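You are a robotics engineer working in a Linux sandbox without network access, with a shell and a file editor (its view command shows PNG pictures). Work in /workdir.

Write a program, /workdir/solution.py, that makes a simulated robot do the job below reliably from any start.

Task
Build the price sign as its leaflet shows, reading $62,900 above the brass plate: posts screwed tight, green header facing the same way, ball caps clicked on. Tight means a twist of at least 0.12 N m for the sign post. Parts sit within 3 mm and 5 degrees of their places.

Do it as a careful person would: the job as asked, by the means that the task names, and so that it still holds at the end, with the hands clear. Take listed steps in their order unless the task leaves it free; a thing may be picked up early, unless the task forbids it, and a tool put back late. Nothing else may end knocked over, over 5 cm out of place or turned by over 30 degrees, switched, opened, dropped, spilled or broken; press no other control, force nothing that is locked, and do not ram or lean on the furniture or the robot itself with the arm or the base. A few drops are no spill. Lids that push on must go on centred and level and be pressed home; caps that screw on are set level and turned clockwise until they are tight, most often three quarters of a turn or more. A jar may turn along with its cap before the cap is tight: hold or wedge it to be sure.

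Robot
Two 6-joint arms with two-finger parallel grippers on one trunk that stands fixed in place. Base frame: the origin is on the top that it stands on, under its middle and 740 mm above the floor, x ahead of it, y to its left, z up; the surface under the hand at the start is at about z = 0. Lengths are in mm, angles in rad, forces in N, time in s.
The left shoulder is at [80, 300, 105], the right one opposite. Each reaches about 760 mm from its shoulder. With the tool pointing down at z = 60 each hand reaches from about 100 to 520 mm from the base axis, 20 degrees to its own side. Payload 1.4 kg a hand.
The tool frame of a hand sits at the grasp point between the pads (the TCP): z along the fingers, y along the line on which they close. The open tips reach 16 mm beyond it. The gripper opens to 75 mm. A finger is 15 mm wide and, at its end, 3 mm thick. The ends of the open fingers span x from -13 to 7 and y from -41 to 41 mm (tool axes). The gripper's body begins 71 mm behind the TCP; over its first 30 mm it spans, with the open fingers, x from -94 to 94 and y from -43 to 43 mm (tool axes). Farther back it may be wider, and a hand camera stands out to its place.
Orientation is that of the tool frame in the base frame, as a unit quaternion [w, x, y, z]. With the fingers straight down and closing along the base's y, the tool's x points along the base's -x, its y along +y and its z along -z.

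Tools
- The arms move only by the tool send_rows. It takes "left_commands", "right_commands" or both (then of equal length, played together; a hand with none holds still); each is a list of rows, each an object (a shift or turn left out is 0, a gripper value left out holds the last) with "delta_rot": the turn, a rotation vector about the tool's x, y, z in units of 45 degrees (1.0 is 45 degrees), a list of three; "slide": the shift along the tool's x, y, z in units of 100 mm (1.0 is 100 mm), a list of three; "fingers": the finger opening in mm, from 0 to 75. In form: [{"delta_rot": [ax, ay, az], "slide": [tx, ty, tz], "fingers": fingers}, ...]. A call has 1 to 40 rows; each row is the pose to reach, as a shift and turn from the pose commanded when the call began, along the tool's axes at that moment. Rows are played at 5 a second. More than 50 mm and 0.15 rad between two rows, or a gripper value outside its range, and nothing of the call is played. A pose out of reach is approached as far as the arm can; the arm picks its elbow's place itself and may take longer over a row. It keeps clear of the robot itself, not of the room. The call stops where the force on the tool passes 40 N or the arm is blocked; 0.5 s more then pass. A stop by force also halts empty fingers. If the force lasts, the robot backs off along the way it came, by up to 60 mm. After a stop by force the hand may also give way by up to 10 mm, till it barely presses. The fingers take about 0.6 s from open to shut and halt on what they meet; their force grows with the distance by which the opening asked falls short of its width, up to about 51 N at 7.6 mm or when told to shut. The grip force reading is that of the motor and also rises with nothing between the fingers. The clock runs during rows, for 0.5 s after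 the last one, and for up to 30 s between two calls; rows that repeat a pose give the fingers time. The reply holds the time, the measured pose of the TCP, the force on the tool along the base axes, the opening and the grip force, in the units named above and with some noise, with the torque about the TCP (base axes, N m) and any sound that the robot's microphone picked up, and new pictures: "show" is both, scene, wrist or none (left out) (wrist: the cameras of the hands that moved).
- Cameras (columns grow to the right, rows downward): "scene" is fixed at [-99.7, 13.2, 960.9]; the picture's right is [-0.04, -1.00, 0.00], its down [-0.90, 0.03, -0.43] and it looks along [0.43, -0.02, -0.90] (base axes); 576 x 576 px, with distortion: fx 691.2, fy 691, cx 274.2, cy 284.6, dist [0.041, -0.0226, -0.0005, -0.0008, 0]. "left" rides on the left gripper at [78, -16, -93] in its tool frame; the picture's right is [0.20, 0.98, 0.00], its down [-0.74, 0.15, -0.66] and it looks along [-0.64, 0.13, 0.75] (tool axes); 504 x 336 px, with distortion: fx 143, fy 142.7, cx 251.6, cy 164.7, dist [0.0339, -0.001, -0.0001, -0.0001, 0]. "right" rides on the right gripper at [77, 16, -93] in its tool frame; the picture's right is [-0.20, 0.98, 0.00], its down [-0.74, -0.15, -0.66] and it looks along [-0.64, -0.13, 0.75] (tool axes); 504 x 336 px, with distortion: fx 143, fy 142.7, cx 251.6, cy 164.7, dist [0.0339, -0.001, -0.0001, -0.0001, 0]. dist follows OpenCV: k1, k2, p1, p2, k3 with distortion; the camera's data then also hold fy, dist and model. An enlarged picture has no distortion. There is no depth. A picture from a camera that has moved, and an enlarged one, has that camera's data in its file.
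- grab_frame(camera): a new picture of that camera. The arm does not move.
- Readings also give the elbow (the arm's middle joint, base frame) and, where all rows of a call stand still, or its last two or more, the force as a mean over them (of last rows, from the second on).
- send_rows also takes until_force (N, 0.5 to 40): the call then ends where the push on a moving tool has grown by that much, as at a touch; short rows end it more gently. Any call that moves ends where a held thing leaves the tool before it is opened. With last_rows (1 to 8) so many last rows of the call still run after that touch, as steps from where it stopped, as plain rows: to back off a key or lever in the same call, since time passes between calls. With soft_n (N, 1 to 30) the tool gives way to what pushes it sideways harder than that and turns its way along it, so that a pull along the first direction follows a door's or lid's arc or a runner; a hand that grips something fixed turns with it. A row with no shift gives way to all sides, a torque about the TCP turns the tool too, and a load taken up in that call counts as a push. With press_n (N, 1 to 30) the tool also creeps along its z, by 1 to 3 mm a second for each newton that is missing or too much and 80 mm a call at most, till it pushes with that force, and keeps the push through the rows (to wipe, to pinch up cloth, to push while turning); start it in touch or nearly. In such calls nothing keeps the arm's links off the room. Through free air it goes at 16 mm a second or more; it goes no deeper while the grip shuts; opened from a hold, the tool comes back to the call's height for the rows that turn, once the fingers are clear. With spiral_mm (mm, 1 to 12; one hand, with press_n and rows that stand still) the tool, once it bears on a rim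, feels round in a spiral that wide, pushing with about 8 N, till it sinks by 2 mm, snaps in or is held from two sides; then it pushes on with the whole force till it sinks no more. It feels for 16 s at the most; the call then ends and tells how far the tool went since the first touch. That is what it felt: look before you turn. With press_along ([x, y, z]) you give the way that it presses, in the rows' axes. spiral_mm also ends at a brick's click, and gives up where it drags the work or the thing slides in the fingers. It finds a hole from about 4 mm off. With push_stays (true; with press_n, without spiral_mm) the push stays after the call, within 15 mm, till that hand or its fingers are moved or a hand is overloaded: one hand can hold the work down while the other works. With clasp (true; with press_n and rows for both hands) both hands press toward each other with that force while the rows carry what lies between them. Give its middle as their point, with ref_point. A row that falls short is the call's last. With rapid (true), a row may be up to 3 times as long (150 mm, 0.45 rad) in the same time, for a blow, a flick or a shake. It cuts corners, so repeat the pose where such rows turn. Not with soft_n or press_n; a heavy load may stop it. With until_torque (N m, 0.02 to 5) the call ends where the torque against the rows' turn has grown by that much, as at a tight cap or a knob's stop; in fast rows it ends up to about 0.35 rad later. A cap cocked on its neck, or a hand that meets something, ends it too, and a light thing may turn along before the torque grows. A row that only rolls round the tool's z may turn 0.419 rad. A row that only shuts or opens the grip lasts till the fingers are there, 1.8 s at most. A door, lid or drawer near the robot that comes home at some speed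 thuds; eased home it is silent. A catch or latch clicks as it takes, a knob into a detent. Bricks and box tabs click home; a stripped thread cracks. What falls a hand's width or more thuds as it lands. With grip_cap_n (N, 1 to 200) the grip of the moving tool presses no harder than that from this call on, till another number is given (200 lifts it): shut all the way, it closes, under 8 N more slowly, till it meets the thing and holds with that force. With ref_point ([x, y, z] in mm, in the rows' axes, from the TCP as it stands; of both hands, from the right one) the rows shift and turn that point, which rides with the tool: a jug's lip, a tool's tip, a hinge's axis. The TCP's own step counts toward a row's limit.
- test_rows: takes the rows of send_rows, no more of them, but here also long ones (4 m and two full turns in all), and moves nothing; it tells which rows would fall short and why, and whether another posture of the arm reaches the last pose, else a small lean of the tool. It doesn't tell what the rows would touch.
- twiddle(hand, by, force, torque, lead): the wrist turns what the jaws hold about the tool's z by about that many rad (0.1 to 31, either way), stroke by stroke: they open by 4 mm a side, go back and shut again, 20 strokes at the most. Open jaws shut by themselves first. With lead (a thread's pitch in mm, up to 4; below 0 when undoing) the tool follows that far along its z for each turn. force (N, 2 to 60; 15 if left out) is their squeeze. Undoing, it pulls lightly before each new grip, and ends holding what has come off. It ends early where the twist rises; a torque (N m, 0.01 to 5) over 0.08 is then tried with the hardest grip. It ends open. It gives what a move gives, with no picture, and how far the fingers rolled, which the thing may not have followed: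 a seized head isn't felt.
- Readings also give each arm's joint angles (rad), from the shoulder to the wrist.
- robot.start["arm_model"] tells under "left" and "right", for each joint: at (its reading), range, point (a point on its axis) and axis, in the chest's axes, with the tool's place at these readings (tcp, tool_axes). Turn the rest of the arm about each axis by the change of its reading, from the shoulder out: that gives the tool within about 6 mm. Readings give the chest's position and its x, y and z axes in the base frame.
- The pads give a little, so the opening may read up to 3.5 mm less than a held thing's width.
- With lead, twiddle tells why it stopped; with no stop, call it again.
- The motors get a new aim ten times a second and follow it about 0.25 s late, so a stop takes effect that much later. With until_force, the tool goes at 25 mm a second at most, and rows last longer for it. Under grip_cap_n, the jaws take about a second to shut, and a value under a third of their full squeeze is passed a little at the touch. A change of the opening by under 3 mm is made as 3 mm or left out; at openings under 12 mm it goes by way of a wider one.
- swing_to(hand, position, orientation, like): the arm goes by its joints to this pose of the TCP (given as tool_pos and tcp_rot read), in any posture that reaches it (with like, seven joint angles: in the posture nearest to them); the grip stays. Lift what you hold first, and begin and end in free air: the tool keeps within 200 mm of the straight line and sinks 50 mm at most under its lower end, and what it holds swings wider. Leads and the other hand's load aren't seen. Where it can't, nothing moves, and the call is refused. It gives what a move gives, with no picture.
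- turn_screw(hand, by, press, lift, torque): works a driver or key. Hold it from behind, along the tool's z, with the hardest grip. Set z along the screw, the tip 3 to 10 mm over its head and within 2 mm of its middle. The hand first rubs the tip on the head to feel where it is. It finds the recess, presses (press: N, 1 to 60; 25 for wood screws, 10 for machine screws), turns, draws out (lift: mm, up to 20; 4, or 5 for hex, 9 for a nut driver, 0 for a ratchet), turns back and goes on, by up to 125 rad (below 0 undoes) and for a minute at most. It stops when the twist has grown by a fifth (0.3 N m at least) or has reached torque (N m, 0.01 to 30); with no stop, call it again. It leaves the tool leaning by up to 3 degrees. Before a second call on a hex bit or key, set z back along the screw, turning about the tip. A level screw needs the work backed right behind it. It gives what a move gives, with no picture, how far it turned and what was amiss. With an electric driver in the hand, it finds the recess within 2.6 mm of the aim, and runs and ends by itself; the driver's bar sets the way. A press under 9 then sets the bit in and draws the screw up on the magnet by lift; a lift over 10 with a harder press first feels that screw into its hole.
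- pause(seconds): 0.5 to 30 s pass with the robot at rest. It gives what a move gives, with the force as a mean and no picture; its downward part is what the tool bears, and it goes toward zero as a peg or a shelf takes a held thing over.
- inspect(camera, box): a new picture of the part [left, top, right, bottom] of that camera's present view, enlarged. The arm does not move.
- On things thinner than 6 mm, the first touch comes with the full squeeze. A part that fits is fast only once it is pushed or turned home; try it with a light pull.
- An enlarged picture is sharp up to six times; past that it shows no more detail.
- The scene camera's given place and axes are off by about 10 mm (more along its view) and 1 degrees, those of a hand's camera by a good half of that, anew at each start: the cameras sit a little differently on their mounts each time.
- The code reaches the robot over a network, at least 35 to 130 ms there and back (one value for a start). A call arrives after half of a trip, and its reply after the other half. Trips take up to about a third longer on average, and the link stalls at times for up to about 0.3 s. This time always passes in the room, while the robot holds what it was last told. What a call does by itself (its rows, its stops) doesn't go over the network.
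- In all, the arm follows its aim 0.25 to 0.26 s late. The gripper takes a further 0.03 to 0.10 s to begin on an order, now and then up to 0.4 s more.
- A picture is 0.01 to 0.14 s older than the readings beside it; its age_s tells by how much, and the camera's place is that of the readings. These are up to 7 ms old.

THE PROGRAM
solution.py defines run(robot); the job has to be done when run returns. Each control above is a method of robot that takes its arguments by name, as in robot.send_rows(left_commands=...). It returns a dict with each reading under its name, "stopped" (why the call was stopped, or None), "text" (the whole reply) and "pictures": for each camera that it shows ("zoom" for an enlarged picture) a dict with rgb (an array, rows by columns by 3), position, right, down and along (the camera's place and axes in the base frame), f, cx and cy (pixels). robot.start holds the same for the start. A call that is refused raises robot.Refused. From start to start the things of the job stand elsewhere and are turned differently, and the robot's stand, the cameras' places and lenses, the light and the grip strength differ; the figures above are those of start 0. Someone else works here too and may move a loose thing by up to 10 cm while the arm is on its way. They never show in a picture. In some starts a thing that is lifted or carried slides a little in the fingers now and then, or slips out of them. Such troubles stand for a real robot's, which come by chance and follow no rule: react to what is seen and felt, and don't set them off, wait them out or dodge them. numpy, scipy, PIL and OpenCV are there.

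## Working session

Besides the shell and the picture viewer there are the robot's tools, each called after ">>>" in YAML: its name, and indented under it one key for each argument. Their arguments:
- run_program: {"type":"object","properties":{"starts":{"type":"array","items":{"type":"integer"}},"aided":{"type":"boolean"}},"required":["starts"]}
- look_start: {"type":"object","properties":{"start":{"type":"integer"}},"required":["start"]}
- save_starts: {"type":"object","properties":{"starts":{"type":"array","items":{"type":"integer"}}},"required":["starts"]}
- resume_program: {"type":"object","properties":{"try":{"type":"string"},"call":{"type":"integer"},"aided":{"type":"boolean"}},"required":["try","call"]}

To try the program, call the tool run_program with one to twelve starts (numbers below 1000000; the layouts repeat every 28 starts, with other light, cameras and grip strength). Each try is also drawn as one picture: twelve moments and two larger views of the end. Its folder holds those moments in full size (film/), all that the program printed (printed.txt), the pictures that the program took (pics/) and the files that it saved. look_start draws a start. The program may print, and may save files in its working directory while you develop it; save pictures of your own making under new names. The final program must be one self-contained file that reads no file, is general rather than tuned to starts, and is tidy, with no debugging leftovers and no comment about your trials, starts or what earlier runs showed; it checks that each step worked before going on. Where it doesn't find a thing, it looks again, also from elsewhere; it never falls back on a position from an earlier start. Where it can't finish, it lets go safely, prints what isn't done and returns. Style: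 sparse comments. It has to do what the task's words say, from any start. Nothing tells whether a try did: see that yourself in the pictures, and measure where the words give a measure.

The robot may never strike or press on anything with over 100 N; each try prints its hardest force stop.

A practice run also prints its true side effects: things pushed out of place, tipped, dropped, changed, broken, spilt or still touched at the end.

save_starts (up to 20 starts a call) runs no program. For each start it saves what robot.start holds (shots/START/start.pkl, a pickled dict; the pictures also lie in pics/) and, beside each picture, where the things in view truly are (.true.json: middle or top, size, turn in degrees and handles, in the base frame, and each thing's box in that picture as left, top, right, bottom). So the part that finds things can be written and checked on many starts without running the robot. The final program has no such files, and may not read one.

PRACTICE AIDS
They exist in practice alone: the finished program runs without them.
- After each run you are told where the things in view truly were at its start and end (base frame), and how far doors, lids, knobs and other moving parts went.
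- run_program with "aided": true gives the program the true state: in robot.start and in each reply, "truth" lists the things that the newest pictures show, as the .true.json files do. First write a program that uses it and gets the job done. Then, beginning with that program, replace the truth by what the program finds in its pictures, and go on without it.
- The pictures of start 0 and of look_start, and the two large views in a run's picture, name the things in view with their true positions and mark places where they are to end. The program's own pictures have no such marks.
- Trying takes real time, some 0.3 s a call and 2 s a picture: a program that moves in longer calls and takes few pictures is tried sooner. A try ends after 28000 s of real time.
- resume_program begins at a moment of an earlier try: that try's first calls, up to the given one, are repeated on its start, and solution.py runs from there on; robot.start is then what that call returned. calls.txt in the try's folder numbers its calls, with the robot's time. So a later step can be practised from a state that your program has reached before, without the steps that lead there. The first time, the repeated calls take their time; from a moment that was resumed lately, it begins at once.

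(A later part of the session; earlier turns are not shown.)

```bash
cd /workdir && cat src/h_plan.py
```

```text
# ---------------------------------------------------------------- planning

Site = namedtuple("Site", "anchor rel entry grasps settled", defaults=[None, None])
Hold = namedtuple("Hold", "cost spin out stages")
SLACK = 25
PLACES = np.array([shift(x, y) for x in range(120, 481, 30) for y in range(-300, 301, 30)])
SPINS = np.array([turn(Z, angle * DEG) for angle in range(0, 360, 15)])


def level_spins(kind, T, grasp, slope=0.15):
    """The turns of a part about its axis that point the fingers down and, for a round one, keep their line level."""
    spins = SPINS if kind.round else SPINS[:1]
    tools = T @ spins @ grasp
    return spins[(np.abs(tools[:, 2, 1]) < (slope if kind.round else 1)) & (tools[:, 2, 2] < -0.05)]


def prices(holds):
    return {key: hold.cost for key, hold in holds.items()}


class Planner:
    """Chooses hands, grasps, viewpoints and routes that keep clear of everything."""

    def __init__(self, bench):
        self.bench, self.dice, self.foreseen = bench, bench.dice, []

    def gaps(self, pts, ignore=(), slack=0):
        """How far points are from the located things and from the sides of the job's area."""
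        things = [(thing.shape, thing.pose) for thing in self.bench.located() if thing not in ignore]
        side = np.minimum(self.bench.sides[1] - pts[:, 1], pts[:, 1] - self.bench.sides[0]) + 3 * slack
        gaps = np.minimum(np.maximum(side, pts[:, 2] - 75), np.maximum(side + 110, pts[:, 2] - 170))
        gaps = np.maximum(gaps, 190 - pts[:, 0])
        for shape, T in things + self.foreseen:
            gaps = np.minimum(gaps, shape.distance(apply(inv(T), pts)))
        return gaps

    def room(self, arm, q, gap, ignore=(), other_q=None, slack=0):
        """The least clearance of an arm and of what it holds, for each row of joint angles."""
        centres, radii = arm.balls(q, gap)
        own = arm.own_room(q, centres[:, radii < 45], radii[radii < 45])
        if arm.held and arm.held not in ignore:
            T = arm.forward(q)[0] @ arm.held.rel
            centres = np.concatenate([centres, arm.held.shape.skin @ T[:, :3, :3].transpose(0, 2, 1) + T[:, None, :3, 3]], 1)
            radii = np.r_[radii, np.zeros(len(arm.held.shape.skin))]
        pts = centres.reshape(-1, 3)
        gaps = np.minimum(self.gaps(pts, [arm.held, *ignore], slack), pts[:, 2])
        other = self.bench.other(arm)
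        balls, sizes = other.balls(other.q if other_q is None else other_q, other.gap)
        column = other.chain.points[0] * [(1, 1, 1), (1, 1, 0.3)]
        balls, sizes = np.r_[balls[sizes > 8], column], np.r_[sizes[sizes > 8], 50, 50]
        gaps = np.minimum(gaps, (cdist(pts, balls) - sizes).min(1) + slack)
        return np.minimum(2 * own + slack, (gaps.reshape(len(q), -1) - radii).min(1))

    def way_out(self, thing, T, entry):
        """Two shifts from a pose: up and out of its seat, then to where the thing can be carried off."""
        for height, aside in itertools.product(entry + np.arange(16, 100, 12), (0, -24, 24)):
            offset = height * Z + aside * unit(T[:3, 1] * (1, 1, 0))
            if self.gaps(apply(T, thing.shape.skin) + offset, [thing]).min() >= 13:
                break
        return height * Z, offset

    @staticmethod
    def strain(arm, tools):
        """Joint angles for tool poses, and a cost that grows toward the joints' limits and with the reach."""
        q = arm.inverse(tools)
        margin, reach = arm.margin(q), norm(tools[..., :2, 3] - arm.chain.points[0, :2], axis=-1)
        cost = (2 * ramp(-margin, -0.25, 0) ** 2 + 4 * ramp(reach, 350, 750) ** 2 + 4 * ramp(-reach, -260, -60) ** 2
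                + 0.5 * (q[..., 5] / 2) ** 2 + 0.5 * (q[..., 4] - np.pi / 2) ** 2)
        for barred in arm.barred:
            cost = np.where(np.abs(q - barred).max(-1) < 0.2, np.inf, cost)
        return q, np.where(margin > 0.05, cost, np.inf)

    @staticmethod
    def options(arm, thing, T, allowed, askew):
        """Each grasp, turn of a round thing and tool pose to try, with its cost; a lying cap may be taken askew."""
        slants = np.array([0, -16, 16, -32, 32, -45, 45] if askew and thing.kind is CAP and T[2, 2] < 0.5 else [0]) * DEG
        swings = [shift(z=BALL) @ turn(T[2, :3], slant) @ shift(z=-BALL) for slant in slants]
        for k in allowed:
            grasp, held = thing.kind.grasps[k], thing is arm.held and k == thing.grasp
            tool = inv(thing.rel) if held else grasp.pose
            for spin in level_spins(thing.kind, T, tool, 0.6 if held else 0.15):
                for slant, swing in zip(slants, swings):
                    yield k, swing @ spin, T @ swing @ spin @ tool, grasp.cost + 14 * abs(slant), grasp.gap, held

    def holds(self, thing, T, entry, allowed=None, askew=False, slack=0):
        """For each arm and grasp, the cheapest way to hold a thing at T and to lift it from there.

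        Where nothing else serves, the hand may come closer to the robot, which checks that itself.
        """
        found, out = {}, self.way_out(thing, T, entry)
        for arm in self.bench.arms:
            if not (options := list(self.options(arm, thing, T, allowed or usual_grasps(thing.kind), askew))):
                continue
            ks, spins, tools, cost, gaps, held = map(np.array, zip(*options))
            stages = [shift(*offset) @ tools for offset in (-min(entry, 12) * Z, 0 * Z, *out)]
            q, strain = self.strain(arm, np.stack([*stages, self.above(arm, tools, apply(T, thing.shape.pts))], 1))
            cost, room = cost + strain.max(1) + slack / 4, np.zeros((len(q), 4))
            if (rows := np.isfinite(cost)).any():
                room[rows] = self.room(arm, q[rows, 1:].reshape(-1, 6), gaps[rows].repeat(4), [thing],
                                       self.bench.other(arm).rest, slack).reshape(-1, 4)
            clear = (room[:, 0] > 1 - 5 * held) & (room[:, 1:] > [3, 6, 6]).all(1)
            cost += 3 * ramp(-room[:, 1:].min(1), -25, 0) ** 2
            for row in np.flatnonzero(clear)[np.argsort(cost[clear])]:
                found.setdefault((arm, int(ks[row])), Hold(cost[row], spins[row], out, q[row, 1:]))
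        return found or ({} if slack or not askew else self.holds(thing, T, entry, allowed, askew, SLACK))

    def pickups(self, thing):
        """The best holds on a thing where it is."""
        loose = thing.parent is self.bench.belief
        holds = self.holds(thing, thing.pose, 0 if loose else 12, loose and range(len(thing.kind.grasps)), askew=True)
        return dict(sorted(holds.items(), key=lambda item: item[1].cost)[:50])

    def clearing(self, arm):
        """Joint angles that hold a thing, tilted as it is, just above a roomy place."""
        T = shift(*-arm.held.pose[:2, 3], 40 - arm.held.points()[:, 2].min()) @ arm.pose
        q, cost = self.strain(arm, np.concatenate([PLACES @ turn(Z, yaw) @ T for yaw in np.arange(0, 6, 0.5)]))
        best = np.argsort(cost)[:600]
        return q[best[np.nanargmin(cost[best] - self.room(arm, q[best], arm.gap))]]

    @staticmethod
    def lifted(arm, tools, offsets, most=25):
        """Tool poses shifted by offsets; they lean outward where the joints need it."""
        across = unit(np.cross(tools[:, :3, 3] - arm.chain.points[0], Z))
        tries = np.array([tools for _ in range(0, most, 8)])
        tries[..., :3, 3] += offsets
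        for lean, poses in zip(range(0, most, 8), tries):
            poses[:, :3, :3] = Rotation.from_rotvec(across * lean * DEG).as_matrix() @ tools[:, :3, :3]
        return tries[np.minimum(arm.margin(arm.inverse(tries)), 0.08).round(2).argmax(0), np.arange(len(tools))]

    def above(self, arm, tools, pts):
        """Tool poses drawn up, square to their closing lines, from a thing with these points."""
        batch = tools.reshape(-1, 4, 4)
        up = unit(Z - batch[:, :3, 1] * batch[:, 2:3, 1])
        return self.lifted(arm, batch, up * (pts[:, 2].max() + ABOVE - batch[:, 2:3, 3])).reshape(tools.shape)

    def raised(self, arm, q, height):
        higher = arm.inverse(self.lifted(arm, arm.forward([q])[0], height * Z, 70)[0])
        return higher if arm.margin(higher) > 0.04 else q

    def route(self, arm, goal, gap, margin=22):
        """Joint angles that lead clear to the goal."""
        start = arm.q
        ends = self.room(arm, np.array([start, goal]), gap)

        def rate(path):
            q = np.vstack([np.linspace(a, b, int(np.abs(b - a).max() / 0.04) + 2) for a, b in zip(path, path[1:])])
            T, points, axes = arm.forward(q)
            steps = norm(np.diff(T[:, :3, 3], axis=0), axis=1) + 40 * norm(np.diff(q, axis=0), axis=1)
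            way = np.r_[0, np.cumsum(steps)]
            need = np.minimum(margin, np.minimum(ends[0] + 0.12 * way, ends[1] + 0.12 * way[::-1]) - 2.5)
            ahead = ((points[:, 4] - points[:, 0]) * np.cross(axes[:, 1], Z)).sum(1)
            room = np.where(ahead > min(60, *ahead[[0, -1]] - 10), self.room(arm, q, gap), -99)
            risk = 3 * ramp(-room, -50, 0) + 2 * ramp(-T[:, 2, 3], -170, -90)
            return max(0, (need - room).max()), steps @ (1 + risk[1:]), room.min()

        lifts = [[self.raised(arm, q, max(least, level - arm.forward(q)[0][2, 3]))
                  for least, level in ((0, 0), (0, 130), (25, 170), (50, 210), (90, 260))] for q in (start, goal)]
        rated = [(rate(path), path) for path in ([start, *pair, goal] for pair in zip(*lifts))]
        wanted = 0 if any(score[0] == 0 for score, _ in rated) else 3
        for _ in range(400):
            if sum(score[0] == 0 for score, _ in rated) >= wanted:
                break
            a, b = (self.dice.choice(options) for options in lifts)
            via = a + self.dice.uniform() * (b - a) + self.dice.normal(0, 0.35, 6)
            via = self.raised(arm, via, self.dice.uniform(0, 120))
            if arm.margin(via) > 0.04:
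                rated.append((rate([start, a, via, b, goal]), [start, a, via, b, goal]))
        (lack, _, least), path = min(rated, key=lambda entry: entry[0])
        log("  route", len(path), len(rated), "lack", round(lack, 1), "ends", ends.round(1))  #dbg
        if lack and least < min(margin / 4, ends.min() - 5):
            arm.barred.append(goal)
            raise Trouble("there is no clear way for the arm")
        return path

    def vantage(self, arm, pts, facing=Z, near=130, margin=40, but=()):
        """Joint angles from which the hand's camera sees points well, from the side that they face."""
        middle, count = pts.mean(0), 12000
        away = unit(self.dice.normal(size=(count, 3)) + Z + facing)
        eye = middle + away * self.dice.uniform(near, near + 300, (count, 1))
        right = unit(np.cross(away, self.dice.normal(size=(count, 3))))
        cameras = np.tile(np.eye(4), (count, 1, 1))
        cameras[:, :3] = np.stack([right, np.cross(-away, right), -away, eye], -1)
        cameras = cameras @ turn(X, -22 * DEG)
        seen = (pts - eye[:, None]) @ cameras[:, :3, :3]
        x, y = (seen[..., :2] / np.maximum(seen[..., 2:], 1)).transpose(2, 0, 1)
        q = arm.inverse(cameras @ inv(arm.camera.rel))
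        good = ((np.abs(x) < 1.3) & (y > -0.95) & (y < -0.08)).all(1) & (away @ facing > 0.18) & (arm.margin(q) > 0.1)
        cost = norm(eye - middle, axis=1) / np.maximum(away @ facing, 0.01) ** 0.7 + 25 * norm(q - arm.q, axis=1)
        best = np.flatnonzero(good)[np.argsort(cost[good])][:2000]
        for k in best[self.room(arm, q[best], arm.gap) > margin] if len(best) else ():
            if not self.bench.hidden(eye[k], pts, [arm, *arm.fingers.values(), *but]).any() and arm.reaches(q[k]):
                return q[k]
        return None


class Transfer:
    """Plans the way of a thing to a site, through relays where it is set down and taken anew.

    A key is an arm and a grasp. The cost of each key at each relay is guessed at first, and worked out
    once the cheapest way leads through that relay.
    """

    def __init__(self, planner, thing):
        self.planner, self.thing, self.keys = planner, thing, []
        self.groups = list(self.relays())
        self.sites = [site for _, _, sites, _ in self.groups for site in sites]
        self.tolls = np.concatenate([tolls for *_, tolls in self.groups])
        self.marks = np.array([(site.anchor.pose @ site.rel)[:3] * [60, 60, 60, 1] for site in self.sites]).reshape(-1, 12)
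        self.costs = np.zeros((2, len(self.sites), 0))

    def relays(self):
        """Groups of relays: their places, the thing's stances there when let go and at rest, their sites and tolls."""
        bench, kind = self.planner.bench, self.thing.kind
        if kind is TILE:
            sites = [Site(rack, slot @ spin, 11) for rack, slot in bench.free_slots(bench.rack) for spin in SPINS[::12]]
            places = np.array([site.anchor.pose @ site.rel for site in sites]).reshape(-1, 4, 4)
            yield places, [np.eye(4)] * 2, sites, np.full(len(sites), 3)
        for stance, rest, toll in stances(kind):
            spins = SPINS[:1] if kind.round and rest[2, 2] > 0.9 else SPINS if kind is HEADER else SPINS[::2]
            places = (PLACES[:, None] @ spins).reshape(-1, 4, 4)
            skin = apply(stance, self.thing.shape.skin[::3]) @ places[:, :3, :3].transpose(0, 2, 1) + places[:, None, :3, 3]
            free = self.planner.gaps(skin.reshape(-1, 3), [self.thing]).reshape(len(places), -1)
            free = np.minimum(free, 345 - np.abs(skin[..., 1])).min(1)
            places, cramped = places[free > 14], ramp(-free[free > 14], -25 if kind is HEADER else -60, 0)
            sites = [Site(bench.belief, place @ stance, 0, None, place @ rest) for place in places]
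            yield places, [stance, rest], sites, 3 + toll + 3 * cramped

    def guess(self, key, places, stance):
        arm, grasp = key[0], self.thing.kind.grasps[key[1]]
        tools = (stance @ level_spins(self.thing.kind, stance, grasp.pose) @ grasp.pose)
        centres, radii = arm.tool_balls(grasp.gap)
        tools = tools[(tools[:, 2, :3] @ centres.T + tools[:, 2, 3:] - radii).min(1, initial=99) > 0]
        if not len(tools) or not len(places):
            return np.full(len(places), np.inf)
        return grasp.cost + self.planner.strain(arm, shift(z=16) @ places[:, None] @ tools[::len(tools) // 9 + 1])[1].min(1)

    def enrol(self, keys):
        for key in keys:
            if key not in self.keys:
                columns = []
                for places, (stance, rest), _, _ in self.groups:
                    come = self.guess(key, places, stance)
                    columns.append([come, come if np.allclose(stance, rest) else self.guess(key, places, rest)])
                self.keys.append(key)
                self.costs = np.dstack([self.costs, np.hstack(columns)])

    def row(self, prices):
        return np.array([prices.get(key, np.inf) for key in self.keys])

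    def work_out(self, relay, others):
        """The holds that set the thing down at a relay; keys that fail there get dearer at similar ones among others."""
        site, allowed = self.sites[relay], sorted({k for _, k in self.keys})
        come = go = self.planner.holds(self.thing, site.anchor.pose @ site.rel, site.entry, allowed)
        if site.settled is not None and not np.allclose(site.settled, site.rel):
            go = self.planner.holds(self.thing, site.settled, 0)
        costs = np.array([self.row(prices(come)), self.row(prices(go))])
        similar = others & (norm(self.marks - self.marks[relay], axis=1) < 70)
        self.costs[:, similar] += 2 * (np.isinf(costs) & np.isfinite(self.costs[:, relay]))[:, None]
        self.costs[:, relay] = costs
        return come

    def search(self, starts, ends, direct):
        """The key to go on with, its first relay and the hold there (None if it needs none); None if there is no way."""
        self.enrol([*starts, *itertools.product(self.planner.bench.arms, usual_grasps(self.thing.kind))])
        (come, go), goal, known, guessed = self.costs, self.row(ends), {}, np.ones(len(self.sites), bool)
        while len(self.sites):
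            tolls, value = self.tolls + np.where(guessed, 1.5 if len(known) < 80 else np.inf, 0), goal
            for _ in range(4):
                through = come + ((go + value).min(1) + tolls)[:, None]
                value = np.minimum(goal, through.min(0))
            totals = self.row(starts) + (value if direct else through.min(0))
            if np.isinf(totals.min()):
                break
            key, column, way = self.keys[totals.argmin()], totals.argmin(), []
            while value[column] < goal[column] or not (direct or way):
                way.append(through[:, column].argmin())
                column = (go[way[-1]] + value).argmin()
            if not guessed[way].any():
                log("  way", round(totals.min()), len(way), "relays;", len(known), "worked out")  #dbg
                return (key, self.sites[way[0]], known[way[0]][key]) if way else (key, None, None)
            relay = way[guessed[way].argmax()]
            guessed[relay] = False
            known[relay] = self.work_out(relay, guessed)
        return None

    def onward(self, site, starts, direct=True):
        """The best of the keys starts to go on with, and the site and hold that it leads to next."""
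        seat = self.thing, site.anchor.pose @ site.rel, site.entry, site.grasps
        ends = self.planner.holds(*seat) or self.planner.holds(*seat, slack=SLACK)
        totals = {key: starts[key] + ends[key].cost for key in starts if key in ends and direct}
        key, relay, hold = min(totals, key=totals.get, default=None), None, None
        if starts and ends and totals.get(key, np.inf) > 6 + min(starts.values()):
            key, relay, hold = self.search(starts, prices(ends), direct) or (key, None, None)
        return key and (key, relay or site, hold or ends[key])

    def aside(self, key):
        """A relay for a thing held in that way, as search gives it."""
        return self.search({key: 0}, dict.fromkeys(itertools.product(self.planner.bench.arms, usual_grasps(self.thing.kind)), 0), False)
```

```bash
cd /workdir && cat src/i_job.py | sed -n 1,330p
```

```text
# ---------------------------------------------------------------- looking and handling

TAPS = 20


class Landing:
    """The way of a held thing down to its site."""

    def __init__(self, arm, site, spin):
        self.arm, self.thing, self.site, self.spin = arm, arm.held, site, spin

    def seat(self):
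        return self.site.anchor.pose @ self.site.rel @ self.spin

    def tool(self, x=0., y=0., z=0., yaw=0.):
        """The tool's pose that holds the thing so far off its seat."""
        return shift(x, y, z) @ self.seat() @ turn(Z, yaw) @ inv(self.thing.rel)

    def offset(self):
        return np.r_[(self.thing.pose - self.seat())[:3, 3], yaw_of(inv(self.seat()) @ self.thing.pose)]

    def descend(self, force, x=0., y=0., yaw=0., depth=4):
        """Go down till the thing bears with that force; returns how high above its seat it stays."""
        self.arm.move(self.tool(x, y, -depth, yaw), step=2.5, until_force=force)
        return self.height()

    def tap(self, x, y, yaw):
        """Lift the thing a little and set it down softly elsewhere."""
        level = self.offset()[2]
        rows = [self.arm.row_to(self.tool(x, y, level + z, yaw)) for z in (6, 6, 6, 6, 3, 0.5, -2)]
        self.arm.send(between(np.eye(4), rows[0], 40) + rows[1:], bearing=True)

    def sinks_to(self, slack):
        """Press lightly; tells whether the thing is then down to slack above its seat."""
        self.arm.press(self.thing.pose[:3, 3], 6)
        return self.height() <= slack or self.arm.snapped

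    def height(self):
        if self.arm.lost_hold():
            raise Trouble(f"the {self.thing.name} slipped from the fingers")
        log("  left", (self.offset() * [1, 1, 1, 57.3]).round(2), (self.arm.pose[:3, :3].T @ np.r_[self.offset()[:2], 0]).round(1))  #dbg
        return self.offset()[2]

    def strayed(self):
        return norm(self.offset()[:2]) > (5 if self.thing.kind.round else 12)

    def feel(self, slack, dice):
        """Tap on the likeliest places of the opening in turn, till the thing is down to slack above its seat."""
        lever = self.thing.shape.pts[:, 0].max()
        guesses = dice.normal(size=(800, 3)) * [1.5, 1.5, 0 if self.thing.kind.round else 0.8]
        odds, near = np.ones(len(guesses)), np.exp(-cdist(guesses, guesses, "sqeuclidean") / 1.5)
        for _ in range(TAPS):
            odds *= 1 - 0.85 * np.exp(-((guesses - self.offset()[[0, 1, 3]] * [1, 1, lever]) ** 2).sum(1) / 1.3)
            self.tap(*guesses[(near @ odds).argmax()] / [1, 1, lever])
            if self.sinks_to(slack):
                return not self.strayed()
        return False


class Hands:
    """Looking, picking up and setting down."""

    def __init__(self, robot):
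        self.bench = Bench(robot)
        self.planner = Planner(self.bench)

    def travel(self, arm, goal, fingers=None, margin=22, **options):
        if np.isnan(goal).any():
            raise Trouble(f"the place is out of the {arm.name} arm's reach")
        path = self.planner.route(arm, goal, max(arm.gap, fingers or 0), margin)
        reply = arm.follow(path, fingers=fingers, **options)
        if reply["stopped"]:
            raise Trouble(f"the {arm.name} arm was stopped: {reply['stopped']}")
        return reply

    def go(self, arm, T, step=12, **options):
        reply = arm.move(T, step, **options)
        log("  err", (arm.pose - T)[:3, 3].round(2), (rotvec(inv(T) @ arm.pose) / DEG).round(2))  #dbg
        if reply["stopped"]:
            raise Trouble(f"the {arm.name} hand was stopped: {reply['stopped']}")
        if fell_short(reply) and norm((arm.pose - T)[:3, 3]) > 3:
            arm.barred.append(arm.inverse(T))
            raise Trouble(f"the {arm.name} arm fell short")

    def park(self, arm):
        if np.abs(arm.q - arm.rest).max() > 0.15:
            self.travel(arm, arm.rest)

    def wake(self):
        """Find each hand camera's place from its view of the fingers, and clear the scene camera's view."""
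        for arm in self.bench.arms:
            self.look_at_fingers(arm)
            arm.follow([arm.q, self.planner.raised(arm, arm.q, 45), self.planner.raised(arm, arm.q, 130), arm.rest])

    def look_at_fingers(self, arm):
        fingers = list(arm.fingers.values())
        self.bench.observe([self.bench.zoom(arm.camera, np.vstack([f.points() for f in fingers]), border=1.4)], fingers)

    def look(self, arm, things, pts=None, reply=None):
        """Update things with the hand's camera, in a zoom on pts or in the whole view; tells which are amiss."""
        bench = self.bench
        pic = bench.shoot(arm.camera, reply) if pts is None else bench.zoom(arm.camera, pts, most=3)
        shares = bench.check([pic], things, bench.landmarks(pts is None))
        return pic, [thing for thing in things if shares.get(thing, 1) < SEEN]

    def view(self, arm, things, pts, facing, but=()):
        """Go to where the hand's camera sees points from the side that they face, and take a close picture."""
        self.park(self.bench.other(arm))
        q = self.planner.vantage(arm, pts, facing, but=[*things, *but])
        if q is None:
            return None
        self.look(arm, [], reply=self.travel(arm, q, 55, margin=40, show="wrist"))
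        return self.look(arm, things, pts)[0]

    def calibrate(self, arm):
        """Learn how an arm truly stands beside its readings, from overhead views of the plinth and the rack."""
        bench, wanted = self.bench, 3
        self.park(bench.other(arm))
        arm.doubt(0.5)
        for thing, near in zip([bench.plinth, bench.rack] * 3, (280, 230, 170, 300, 220, 250)):
            q = self.planner.vantage(arm, thing.points(), near=near, margin=60, but=bench.things)
            if q is None:
                continue
            pic = bench.shoot(arm.camera, self.travel(arm, q, margin=50, show="wrist"))
            before = bench.belief.state()
            if bench.observe([pic], bench.landmarks(True)).get(thing, 0) < 0.6:
                bench.belief.restore(before)
            elif not (wanted := wanted - 1):
                return

    def arms_for(self, pts):
        return sorted(self.bench.arms, key=lambda arm: norm(arm.chain.points[0] - pts.mean(0)))

    def survey(self):
        """Bring the places of all things up to date: from the scene camera, and from the hands where that fails."""
        bench = self.bench
        for arm in bench.arms:
            self.park(arm)
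        pic = bench.shoot(bench.scene)
        bench.forget_moved(pic)
        bench.search(pic)
        snap([pic], bench.located(), bench)  #dbg
        lost = [thing.former_place[:2] for thing in bench.things if not thing.located and thing.former_place is not None]
        for x, y in 2 * lost + [(x, y) for y in (330, 110, -110, -330) for x in (160, 400)]:
            if all(thing.located for thing in bench.things[1:]):
                return
            pts = np.array([x, y, 20.]) + 70 * np.array([X, Y, -X, -Y])
            arm = self.arms_for(pts)[0]
            self.park(bench.other(arm))
            q = self.planner.vantage(arm, pts, near=200, margin=90, but=bench.things)
            if q is not None:
                bench.search(self.look(arm, [], reply=self.travel(arm, q, margin=90, show="wrist"))[0])

    def read(self, things):
        """Read the faces of things that stand or lie together, from either side."""
        bench = self.bench
        for side, rank in itertools.product((1, -1), (0, 1)):
            things = [thing for thing in things if thing.located and thing.sign is None]
            if not things:
                return
            pts = np.vstack([apply(thing.pose, [(x, 0, z) for x in (-21, 21) for z in (14, 66)]) for thing in things])
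            arm, facing = self.arms_for(pts)[rank], -side * things[0].pose[:3, 1]
            if facing[2] > -0.5 and not arm.held and (pic := self.view(arm, things, pts, facing, bench.tiles)):
                for thing in things:
                    bench.read(pic, thing)
                self.look_at_fingers(arm)

    def find_plate(self):
        """Make the plinth's front the side that bears the brass plate."""
        bench, plinth = self.bench, self.bench.plinth

        def plate():
            return apply(plinth.pose, [(x, -36, z) for x in (-50, 50) for z in (10, 24)])

        if bench.shows_plate(bench.zoom(bench.scene, plate())):
            return
        plain = []
        for side in ("far", "near"):
            plinth.redefine(turn(Z, np.pi))
            views = (self.view(arm, [plinth], plate(), -plinth.pose[:3, 1]) for arm in self.arms_for(plate()))
            if pic := next(filter(None, views), None):
                if bench.shows_plate(pic):
                    return
                plain.append(side)
        if len(plain) != 1:
            raise Trouble("the brass plate was not found")
        if plain == ["near"]:
            plinth.redefine(turn(Z, np.pi))

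    def surround(self, thing, arm, k, hold):
        """Bring the open fingers round a thing."""
        thing.grasp, grasp = k, thing.kind.grasps[k]
        log("PICK", thing.name, thing.sign, arm.name, k, thing.pose[:3, 3].round(1))  #dbg

        def goal():
            return thing.pose @ hold.spin @ grasp.pose

        def above():
            return self.planner.above(arm, goal(), thing.points())

        reply = self.travel(arm, arm.inverse(above()), grasp.gap, show="wrist")
        if thing.parent is self.bench.belief:
            thing.loosen(on_table(1, 30 / thing.shape.radius))
        amiss = self.look(arm, [thing], reply=reply)[1]
        self.go(arm, above())
        if self.look(arm, [thing], thing.points())[1] and amiss:
            thing.seen = False
            raise Trouble(f"the {thing.name} is not where it was")
        self.go(arm, goal(), 8, until_force=15)
        self.look(arm, [thing], thing.points())
        self.go(arm, goal())

    def close_on(self, thing, arm):
        grasp = thing.kind.grasps[thing.grasp]
        arm.grip(0, grip_cap_n=200)
        if not grasp.width - 4.5 < arm.gap < grasp.width + 2:
            arm.grip(grasp.gap)
            raise Trouble(f"the fingers did not close on the {thing.name}")

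    def leave(self, thing, arm):
        """Open the fingers, lift the hand and look back at a thing."""
        arm.grip(thing.kind.grasps[thing.grasp].gap)
        arm.move(self.planner.above(arm, arm.pose, thing.points()), 12)
        thing.seen = not self.look(arm, [thing], thing.points())[1]

    def pick(self, thing, arm, k, hold):
        grasp = thing.kind.grasps[k]
        self.surround(thing, arm, k, hold)
        self.close_on(thing, arm)
        for hand in self.bench.arms:
            hand.snapped = False
        rel = squeezed(inv(arm.pose) @ thing.pose @ hold.spin, grasp) @ inv(hold.spin)
        thing.attach(arm, rel, ROLLING / 3 if thing.kind is CAP else GRIPPED, grasp.back * Z)
        arm.held, thing.site, start = thing, None, arm.pose
        self.go(arm, shift(*hold.out[0]) @ start, 8)
        if hold.out[1][:2].any():
            self.go(arm, shift(*hold.out[1]) @ start)
        if thing.kind is CAP:
            self.look(arm, [thing], thing.points())

    def put(self, arm, site, hold, fit):
        bench, thing, landing = self.bench, arm.held, Landing(arm, site, hold.spin)
        log("PUT", thing.name, arm.name, landing.seat()[:3, 3].round(1))  #dbg
        watched = [thing] + [site.anchor] * (site.anchor is not bench.belief)

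        def look():
            return self.look(arm, watched, np.r_[thing.points(), apply(landing.seat(), thing.shape.pts)])[1]

        reply = self.travel(arm, arm.inverse(landing.tool(*hold.out[1])), show="wrist")
        amiss = self.look(arm, watched, reply=reply)[1]
        self.go(arm, landing.tool(*hold.out[1]))
        if hold.out[1][:2].any():
            self.go(arm, landing.tool(*hold.out[0]))
        if site.anchor in look() and site.anchor in amiss:
            raise Trouble(f"the {site.anchor.name} is not where it was")
        for _ in range(2):
            for height in (8, 3.5):
                self.go(arm, landing.tool(z=site.entry + height), hold=1)
                look()
            seated = fit(landing)
            if site.anchor is not bench.belief:
                site.anchor.loosen(on_table(1, 0.3))
            if seated:
                look()
                if arm.snapped or not site.entry or landing.height() < site.entry - 2 and not landing.strayed():
                    break
            self.go(arm, shift(z=site.entry + 10 - landing.height()) @ arm.pose, 6)
            thing.loosen(bench.freedom(thing) / 2)
            look()
        else:
            raise Trouble(f"the {thing.name} would not go into its place")
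        log("  rel", untwist(inv(landing.seat()) @ thing.pose).round(2))  #dbg
        if site.entry:
            seat = shift(z=max(0, landing.height() - 1)) @ site.rel @ hold.spin
            thing.attach(site.anchor, seat, IN_SLOT + doubts(0, 0, 1, 0, 0, 0))
        else:
            thing.attach(bench.belief, shift(*landing.offset()[:2]) @ site.settled @ hold.spin, on_table(1.5, 2))
        arm.held, thing.site = None, site
        self.leave(thing, arm)

    def lower(self, landing, slack=6.5):
        """Lower the held thing, feeling for the opening if it stops short; tells whether it went down."""
        if not landing.site.entry:
            return landing.sinks_to(np.inf)
        if landing.descend(6) > slack and not landing.feel(slack, self.planner.dice):
            return False
        return landing.descend(8, *landing.offset()[[0, 1, 3]]) < slack + 3

    @staticmethod
    def attainable(arm, *holds):
        """Ask the robot about the poses that holds go through, and bar those that it cannot take."""
        blocked = [q for hold in holds for q in hold.stages if not arm.reaches(q)]
        arm.barred += blocked
        log("BARRED" if blocked else "", blocked)  #dbg
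        return not blocked

    def identify(self, thing, sign):
        """Read a thing anew that was lost; one that lies on its face has to wait till it stands."""
        if thing.sign != sign:
            self.read([thing])
        if thing.sign != sign and (thing.sign or abs(thing.pose[2, 2]) > 0.7):
            raise Trouble(f"the {thing.name} could not be read")

    def bring(self, thing, site, fit):
        """Take a thing to a site, setting it down and taking it anew on the way where the arm needs that."""
        bench, transfer = self.bench, Transfer(self.planner, thing)
        trusted, sign = thing.parent not in bench.arms, thing.sign or thing.former_sign
        for _ in range(30):
            if held := thing.parent in bench.arms:
                starts = {(thing.parent, thing.grasp): 0}
                plan = transfer.onward(site, starts, trusted) or transfer.onward(site, starts)
            else:
                self.identify(thing, sign)
                holds = self.planner.pickups(thing)
                plan, trusted = transfer.onward(site, prices(holds)), True
            if plan is None:
                break
            (arm, k), stop, hold = plan
            self.park(bench.other(arm))
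            if not self.attainable(arm, hold, *([] if held else [holds[arm, k]])):
                continue
            if not held:
                self.pick(thing, arm, k, holds[arm, k])
                continue
            self.put(arm, stop, hold, fit if stop is site else self.lower)
            if stop is site:
                return
        raise Trouble(f"no way was found to bring the {thing.name} to its place")
```

```bash
cd /workdir && cat src/i_job.py | sed -n 330,620p
```

```text
        raise Trouble(f"no way was found to bring the {thing.name} to its place")

    def return_to(self, thing):
        """Bring the fingers round a part that is in its place, as upright as may be; returns the arm."""
        holds = self.planner.holds(thing, thing.pose, 0, thing.site.grasps, askew=True)
        for arm, k in sorted(holds, key=lambda key: holds[key].cost + 20 * thing.kind.grasps[key[1]].pose[2, 2]):
            self.park(self.bench.other(arm))
            if self.attainable(arm, holds[arm, k]):
                self.surround(thing, arm, k, holds[arm, k])
                return arm
        raise Trouble(f"the {thing.name} is out of reach")

    def back_off(self):
        """Note what has left the fingers and lift the hands clear."""
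        for arm in self.bench.arms:
            if arm.lost_hold():
                log("DROPPED", arm.held.name)  #dbg
                arm.held.lose()
                arm.held = None
            if arm.pose[2, 3] < 150:
                arm.follow([arm.q, self.planner.raised(arm, arm.q, 35)])

    def let_go(self, arm):
        """Set down what a hand holds: upright on a free place or, failing that, as it hangs in the fingers."""
        thing = arm.held
        self.park(self.bench.other(arm))
        with contextlib.suppress(Trouble):
            plan = Transfer(self.planner, thing).aside((arm, thing.grasp))
            if plan and self.attainable(arm, plan[2]):
                return self.put(arm, *plan[1:], self.lower)
        self.back_off()
        if arm.held:
            with contextlib.suppress(Trouble):
                self.travel(arm, self.planner.clearing(arm))
            for _ in range(5):
                height = thing.points()[:, 2].min()
                if height < 0 or arm.move(shift(z=-min(height + 4, 80)) @ arm.pose, 4, until_force=6)["stopped"]:
                    break
            thing.attach(self.bench.belief, thing.pose, on_table(3, 5))
            arm.held = None
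            self.leave(thing, arm)
            thing.lose()


def squeezed(rel, grasp):
    """A part's pose in the tool once the pads have centred it and laid it along themselves."""
    wanted = inv(grasp.pose)
    off = untwist(rel @ inv(wanted))
    return twist(off * [1, 0, 1, 0, 1, 0]) @ wanted


# ---------------------------------------------------------------- the job

TWIST = 0.2

Step = namedtuple("Step", "name parts sign site fit fasten", defaults=[None])


class Job(Hands):
    def __init__(self, robot):
        super().__init__(robot)
        self.steps, self.done, self.front_known = list(self.leaflet()), {}, False

    def leaflet(self):
        """The steps in the leaflet's order."""
        bench, plinth = self.bench, self.bench.plinth
        ends, shoulder = (("left", -STUD_X), ("right", STUD_X)), POST_FOOT + POST_SHOULDER
        for k, sign in enumerate(PRICE):
            yield Step(f"tile {k + 1}", bench.tiles, sign, Site(plinth, plinth_slot(k), PLINTH_TOP - SLOT_FLOOR, FROM_THE_HEAD), self.lower)
        for name, x in ends:
            yield Step(f"{name} post", bench.posts, None, Site(plinth, shift(x, 0, POST_FOOT), 11.5, [0]), self.start_thread, self.tighten)
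        yield Step("header", [bench.header], HEADING, Site(plinth, shift(z=shoulder), 24), self.lower)
        for name, x in ends:
            yield Step(f"{name} cap", bench.caps, None, Site(plinth, shift(x, 0, shoulder + BAR), 12), self.push_on, self.click)

    def roll_range(self, arm, gap, sense):
        """How far the hand can roll one way without meeting anything."""
        angles = sense * np.arange(0.12, 4.2, 0.12)
        q = arm.inverse(np.array([arm.pose @ turn(Z, angle) for angle in angles]))
        free = (arm.margin(q) > 0.05) & (self.planner.room(arm, q, gap, self.bench.posts, slack=SLACK) > 0)
        return arm.rollable(angles[:np.argmin(np.r_[free, False])])

    def spin_on(self, arm):
        """A quick stroke with a light grip, which slips before the thread can suffer."""
        arm.grip(0, grip_cap_n=12)
        before = arm.read_q[5]  #dbg
        arm.roll(self.roll_range(arm, 20, 1), 0.3, until_torque=0.1)
        log("  SPIN", round(arm.read_q[5] - before, 2))  #dbg

    def meets_torque(self, arm):
        """A short, slow stroke with the grip as it is; tells whether the twist rose."""
        before = arm.read_q[5]  #dbg
        stopped = arm.roll(min(0.5, self.roll_range(arm, 20, 1)), 0.04, until_torque=TWIST)["stopped"]
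        log("  STROKE", round(arm.read_q[5] - before, 2), bool(stopped), round(yaw_of(self.bench.plinth.pose) / DEG, 1))  #dbg
        return "torque" in (stopped or "")

    def start_thread(self, landing):
        seated = self.lower(landing, slack=8.5)
        if seated:
            self.spin_on(landing.arm)
        return seated

    def tighten(self, post):
        """Turn a post stroke by stroke until two slow strokes with the hardest grip meet the torque."""
        site, plinth = post.site, self.bench.plinth
        post.attach(plinth, site.rel @ shift(z=3), SCREWED * [1, 1, 3, 1, 1, 1])
        arm = self.return_to(post)
        for _ in range(24):
            arm.roll(self.roll_range(arm, 32, -1), 0.38, fingers=32)
            plinth.loosen(on_table(1, 0.3))
            post.loosen(doubts(0, 0, 1.5, 0, 0, 0))
            self.look(arm, [post], np.r_[post.points(), apply(post.pose, 45 * np.array([X, Y, -X, -Y]))])
            axis = plinth.pose @ site.rel @ shift(z=70) @ DOWN
            self.go(arm, axis @ turn(Z, yaw_of(inv(axis) @ arm.pose)), hold=1)
            self.close_on(post, arm)
            log("  POSTZ", (post.rel - site.rel)[2, 3].round(2))  #dbg
            if self.meets_torque(arm) and self.meets_torque(arm):
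                break
            self.spin_on(arm)
            arm.grip(32)
        else:
            raise Trouble("the post did not get tight")
        plinth.loosen(on_table(1, 0.5))
        self.leave(post, arm)

    @staticmethod
    def press_home(arm, cap):
        for force in (11, 16, 21, 26):
            if not arm.snapped:
                arm.press(cap.pose[:3, 3], force)

    def push_on(self, landing):
        landing.descend(6, depth=-9)
        seated = landing.sinks_to(8) or landing.feel(8, self.planner.dice)
        if seated:
            self.press_home(landing.arm, landing.thing)
        return seated or landing.arm.snapped

    def click(self, cap):
        """Press a cap home with a fresh, straight grip, unless it was heard to snap on."""
        for attempt in range(3):
            if any(arm.snapped for arm in self.bench.arms):
                return
            if attempt == 2:
                raise Trouble("the cap did not click")
            arm = self.return_to(cap)
            self.close_on(cap, arm)
            self.press_home(arm, cap)
            cap.loosen(doubts(0, 0, 3, 0, 0, 0))
            self.bench.plinth.loosen(on_table(1, 0.3))
            self.leave(cap, arm)

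    def make_room(self, cap):
        """Move a cap aside early if the growing sign would shut it in."""
        planner = self.planner

        def costs():
            return prices(planner.pickups(cap))

        now = costs()
        planner.foreseen = [(step.parts[0].shape, step.site.anchor.pose @ step.site.rel) for step in self.steps[:-2]]
        shut_in = now and min(costs().values(), default=np.inf) > min(now.values()) + 4
        site = min((step.site for step in self.steps[-2:]), key=lambda site: norm((site.anchor.pose @ site.rel - cap.pose)[:3, 3]))
        plan = shut_in and Transfer(planner, cap).onward(site, now, direct=False)
        planner.foreseen = []
        if plan:
            self.bring(cap, plan[1], self.lower)

    def choose(self, step):
        free = [part for part in step.parts
                if part.located and (part.sign or part.former_sign) == step.sign and part not in self.done.values()]
        if not free:
            raise Trouble("the part was not found")
        place = (step.site.anchor.pose @ step.site.rel)[:3, 3]
        return min(free, key=lambda part: (part.parent not in self.bench.arms, norm(part.pose[:3, 3] - place)))

    def perform(self, step):
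        part = self.choose(step)
        if part.site is not step.site:
            self.bring(part, step.site, step.fit)
        if step.fasten:
            step.fasten(part)
        log("  FINAL", untwist(inv(step.site.rel) @ part.rel).round(2))  #dbg
        self.confirm(part)
        self.done[step.name] = part

    def confirm(self, part):
        """Check that a part sits in its place; one that was missed there is first looked for from elsewhere."""
        pts = apply(part.pose, part.shape.centre + part.shape.radius / 4 * np.array([X, -X, Z, -Z]))
        for arm in self.arms_for(pts):
            if not part.seen:
                log("  MISSED", part.name)  #dbg
                part.loosen(doubts(0.5, 0.5, 3, 1, 1, 1))
                pic = self.view(arm, [], pts, Z, self.bench.things)
                part.seen = pic and not self.look(arm, [part], part.points())[1]
        if not part.seen:
            part.lose()
            raise Trouble(f"the {part.name} is not in its place")
        if (part.rel - part.site.rel)[2, 3] > 5:
            part.site = None
            raise Trouble(f"the {part.name} is not fully home")

    def review(self):
        """With the hands clear, look over all that is built."""
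        bench = self.bench
        for arm in bench.arms:
            self.park(arm)
        parts = list(self.done.values())
        shares = bench.check([bench.zoom(bench.scene, np.vstack([part.points() for part in parts]))], [bench.plinth], parts)
        for name, part in list(self.done.items()):
            part.seen = shares.get(part, 1) > SEEN
            del self.done[name]
            self.confirm(part)
            self.done[name] = part

    def prepare(self):
        """Find the things, and learn what is still unknown about their faces."""
        bench = self.bench
        self.survey()
        if not (bench.plinth.located and bench.rack.located):
            raise Trouble("the plinth and the rack were not both found")
        for arm in bench.arms:
            self.calibrate(arm)
        if not self.front_known:
            self.find_plate()
            self.front_known = True
        for left in (True, False):
            self.read([tile for tile in bench.tiles if tile.parent is bench.rack and (tile.rel[0, 3] < 0) == left])
        for thing in (*bench.tiles, bench.header):
            if thing.parent is bench.belief and not thing.former_sign:
                self.read([thing])
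        log("SIGNS", [tile.sign for tile in bench.tiles], bench.header.sign)  #dbg
        for cap in bench.caps:
            if cap.parent is bench.belief and not self.done:
                self.make_room(cap)

    def undone(self):
        return [step for step in self.steps if step.name not in self.done]

    def build(self):
        """Work through the steps; after a setback, look at everything anew and go on."""
        setbacks = Counter()
        self.wake()
        while setbacks[len(self.done)] < 8:
            try:
                self.back_off()
                if setbacks[len(self.done)] > 1:
                    self.empty_hands()
                self.prepare()
                for step in self.undone():
                    log("STEP", step.name)  #dbg
                    self.perform(step)
                return self.review()
            except (Trouble, self.bench.robot.Refused) as trouble:
                log("TROUBLE", trouble)  #dbg
                print(f"Setback with {len(self.done)} steps done: {trouble}")
                setbacks[len(self.done)] += 1

    def empty_hands(self):
        for arm in self.bench.arms:
            if arm.held:
                self.let_go(arm)

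    def finish(self):
        """Leave the hands empty and clear."""
        self.back_off()
        self.empty_hands()
        for arm in self.bench.arms:
            with contextlib.suppress(Trouble):
                self.park(arm)


def run(robot):
    robot = Recorder(robot)  #dbg
    job = Job(robot)
    for stage in (job.build, job.finish):
        try:
            stage()
        except Exception as error:
            traceback.print_exc()  #dbg
            print(f"Broke off: {error!r}")
    undone = [step.name for step in job.undone()]
    print("Not done: " + ", ".join(undone) if undone else "The sign is built.")
```

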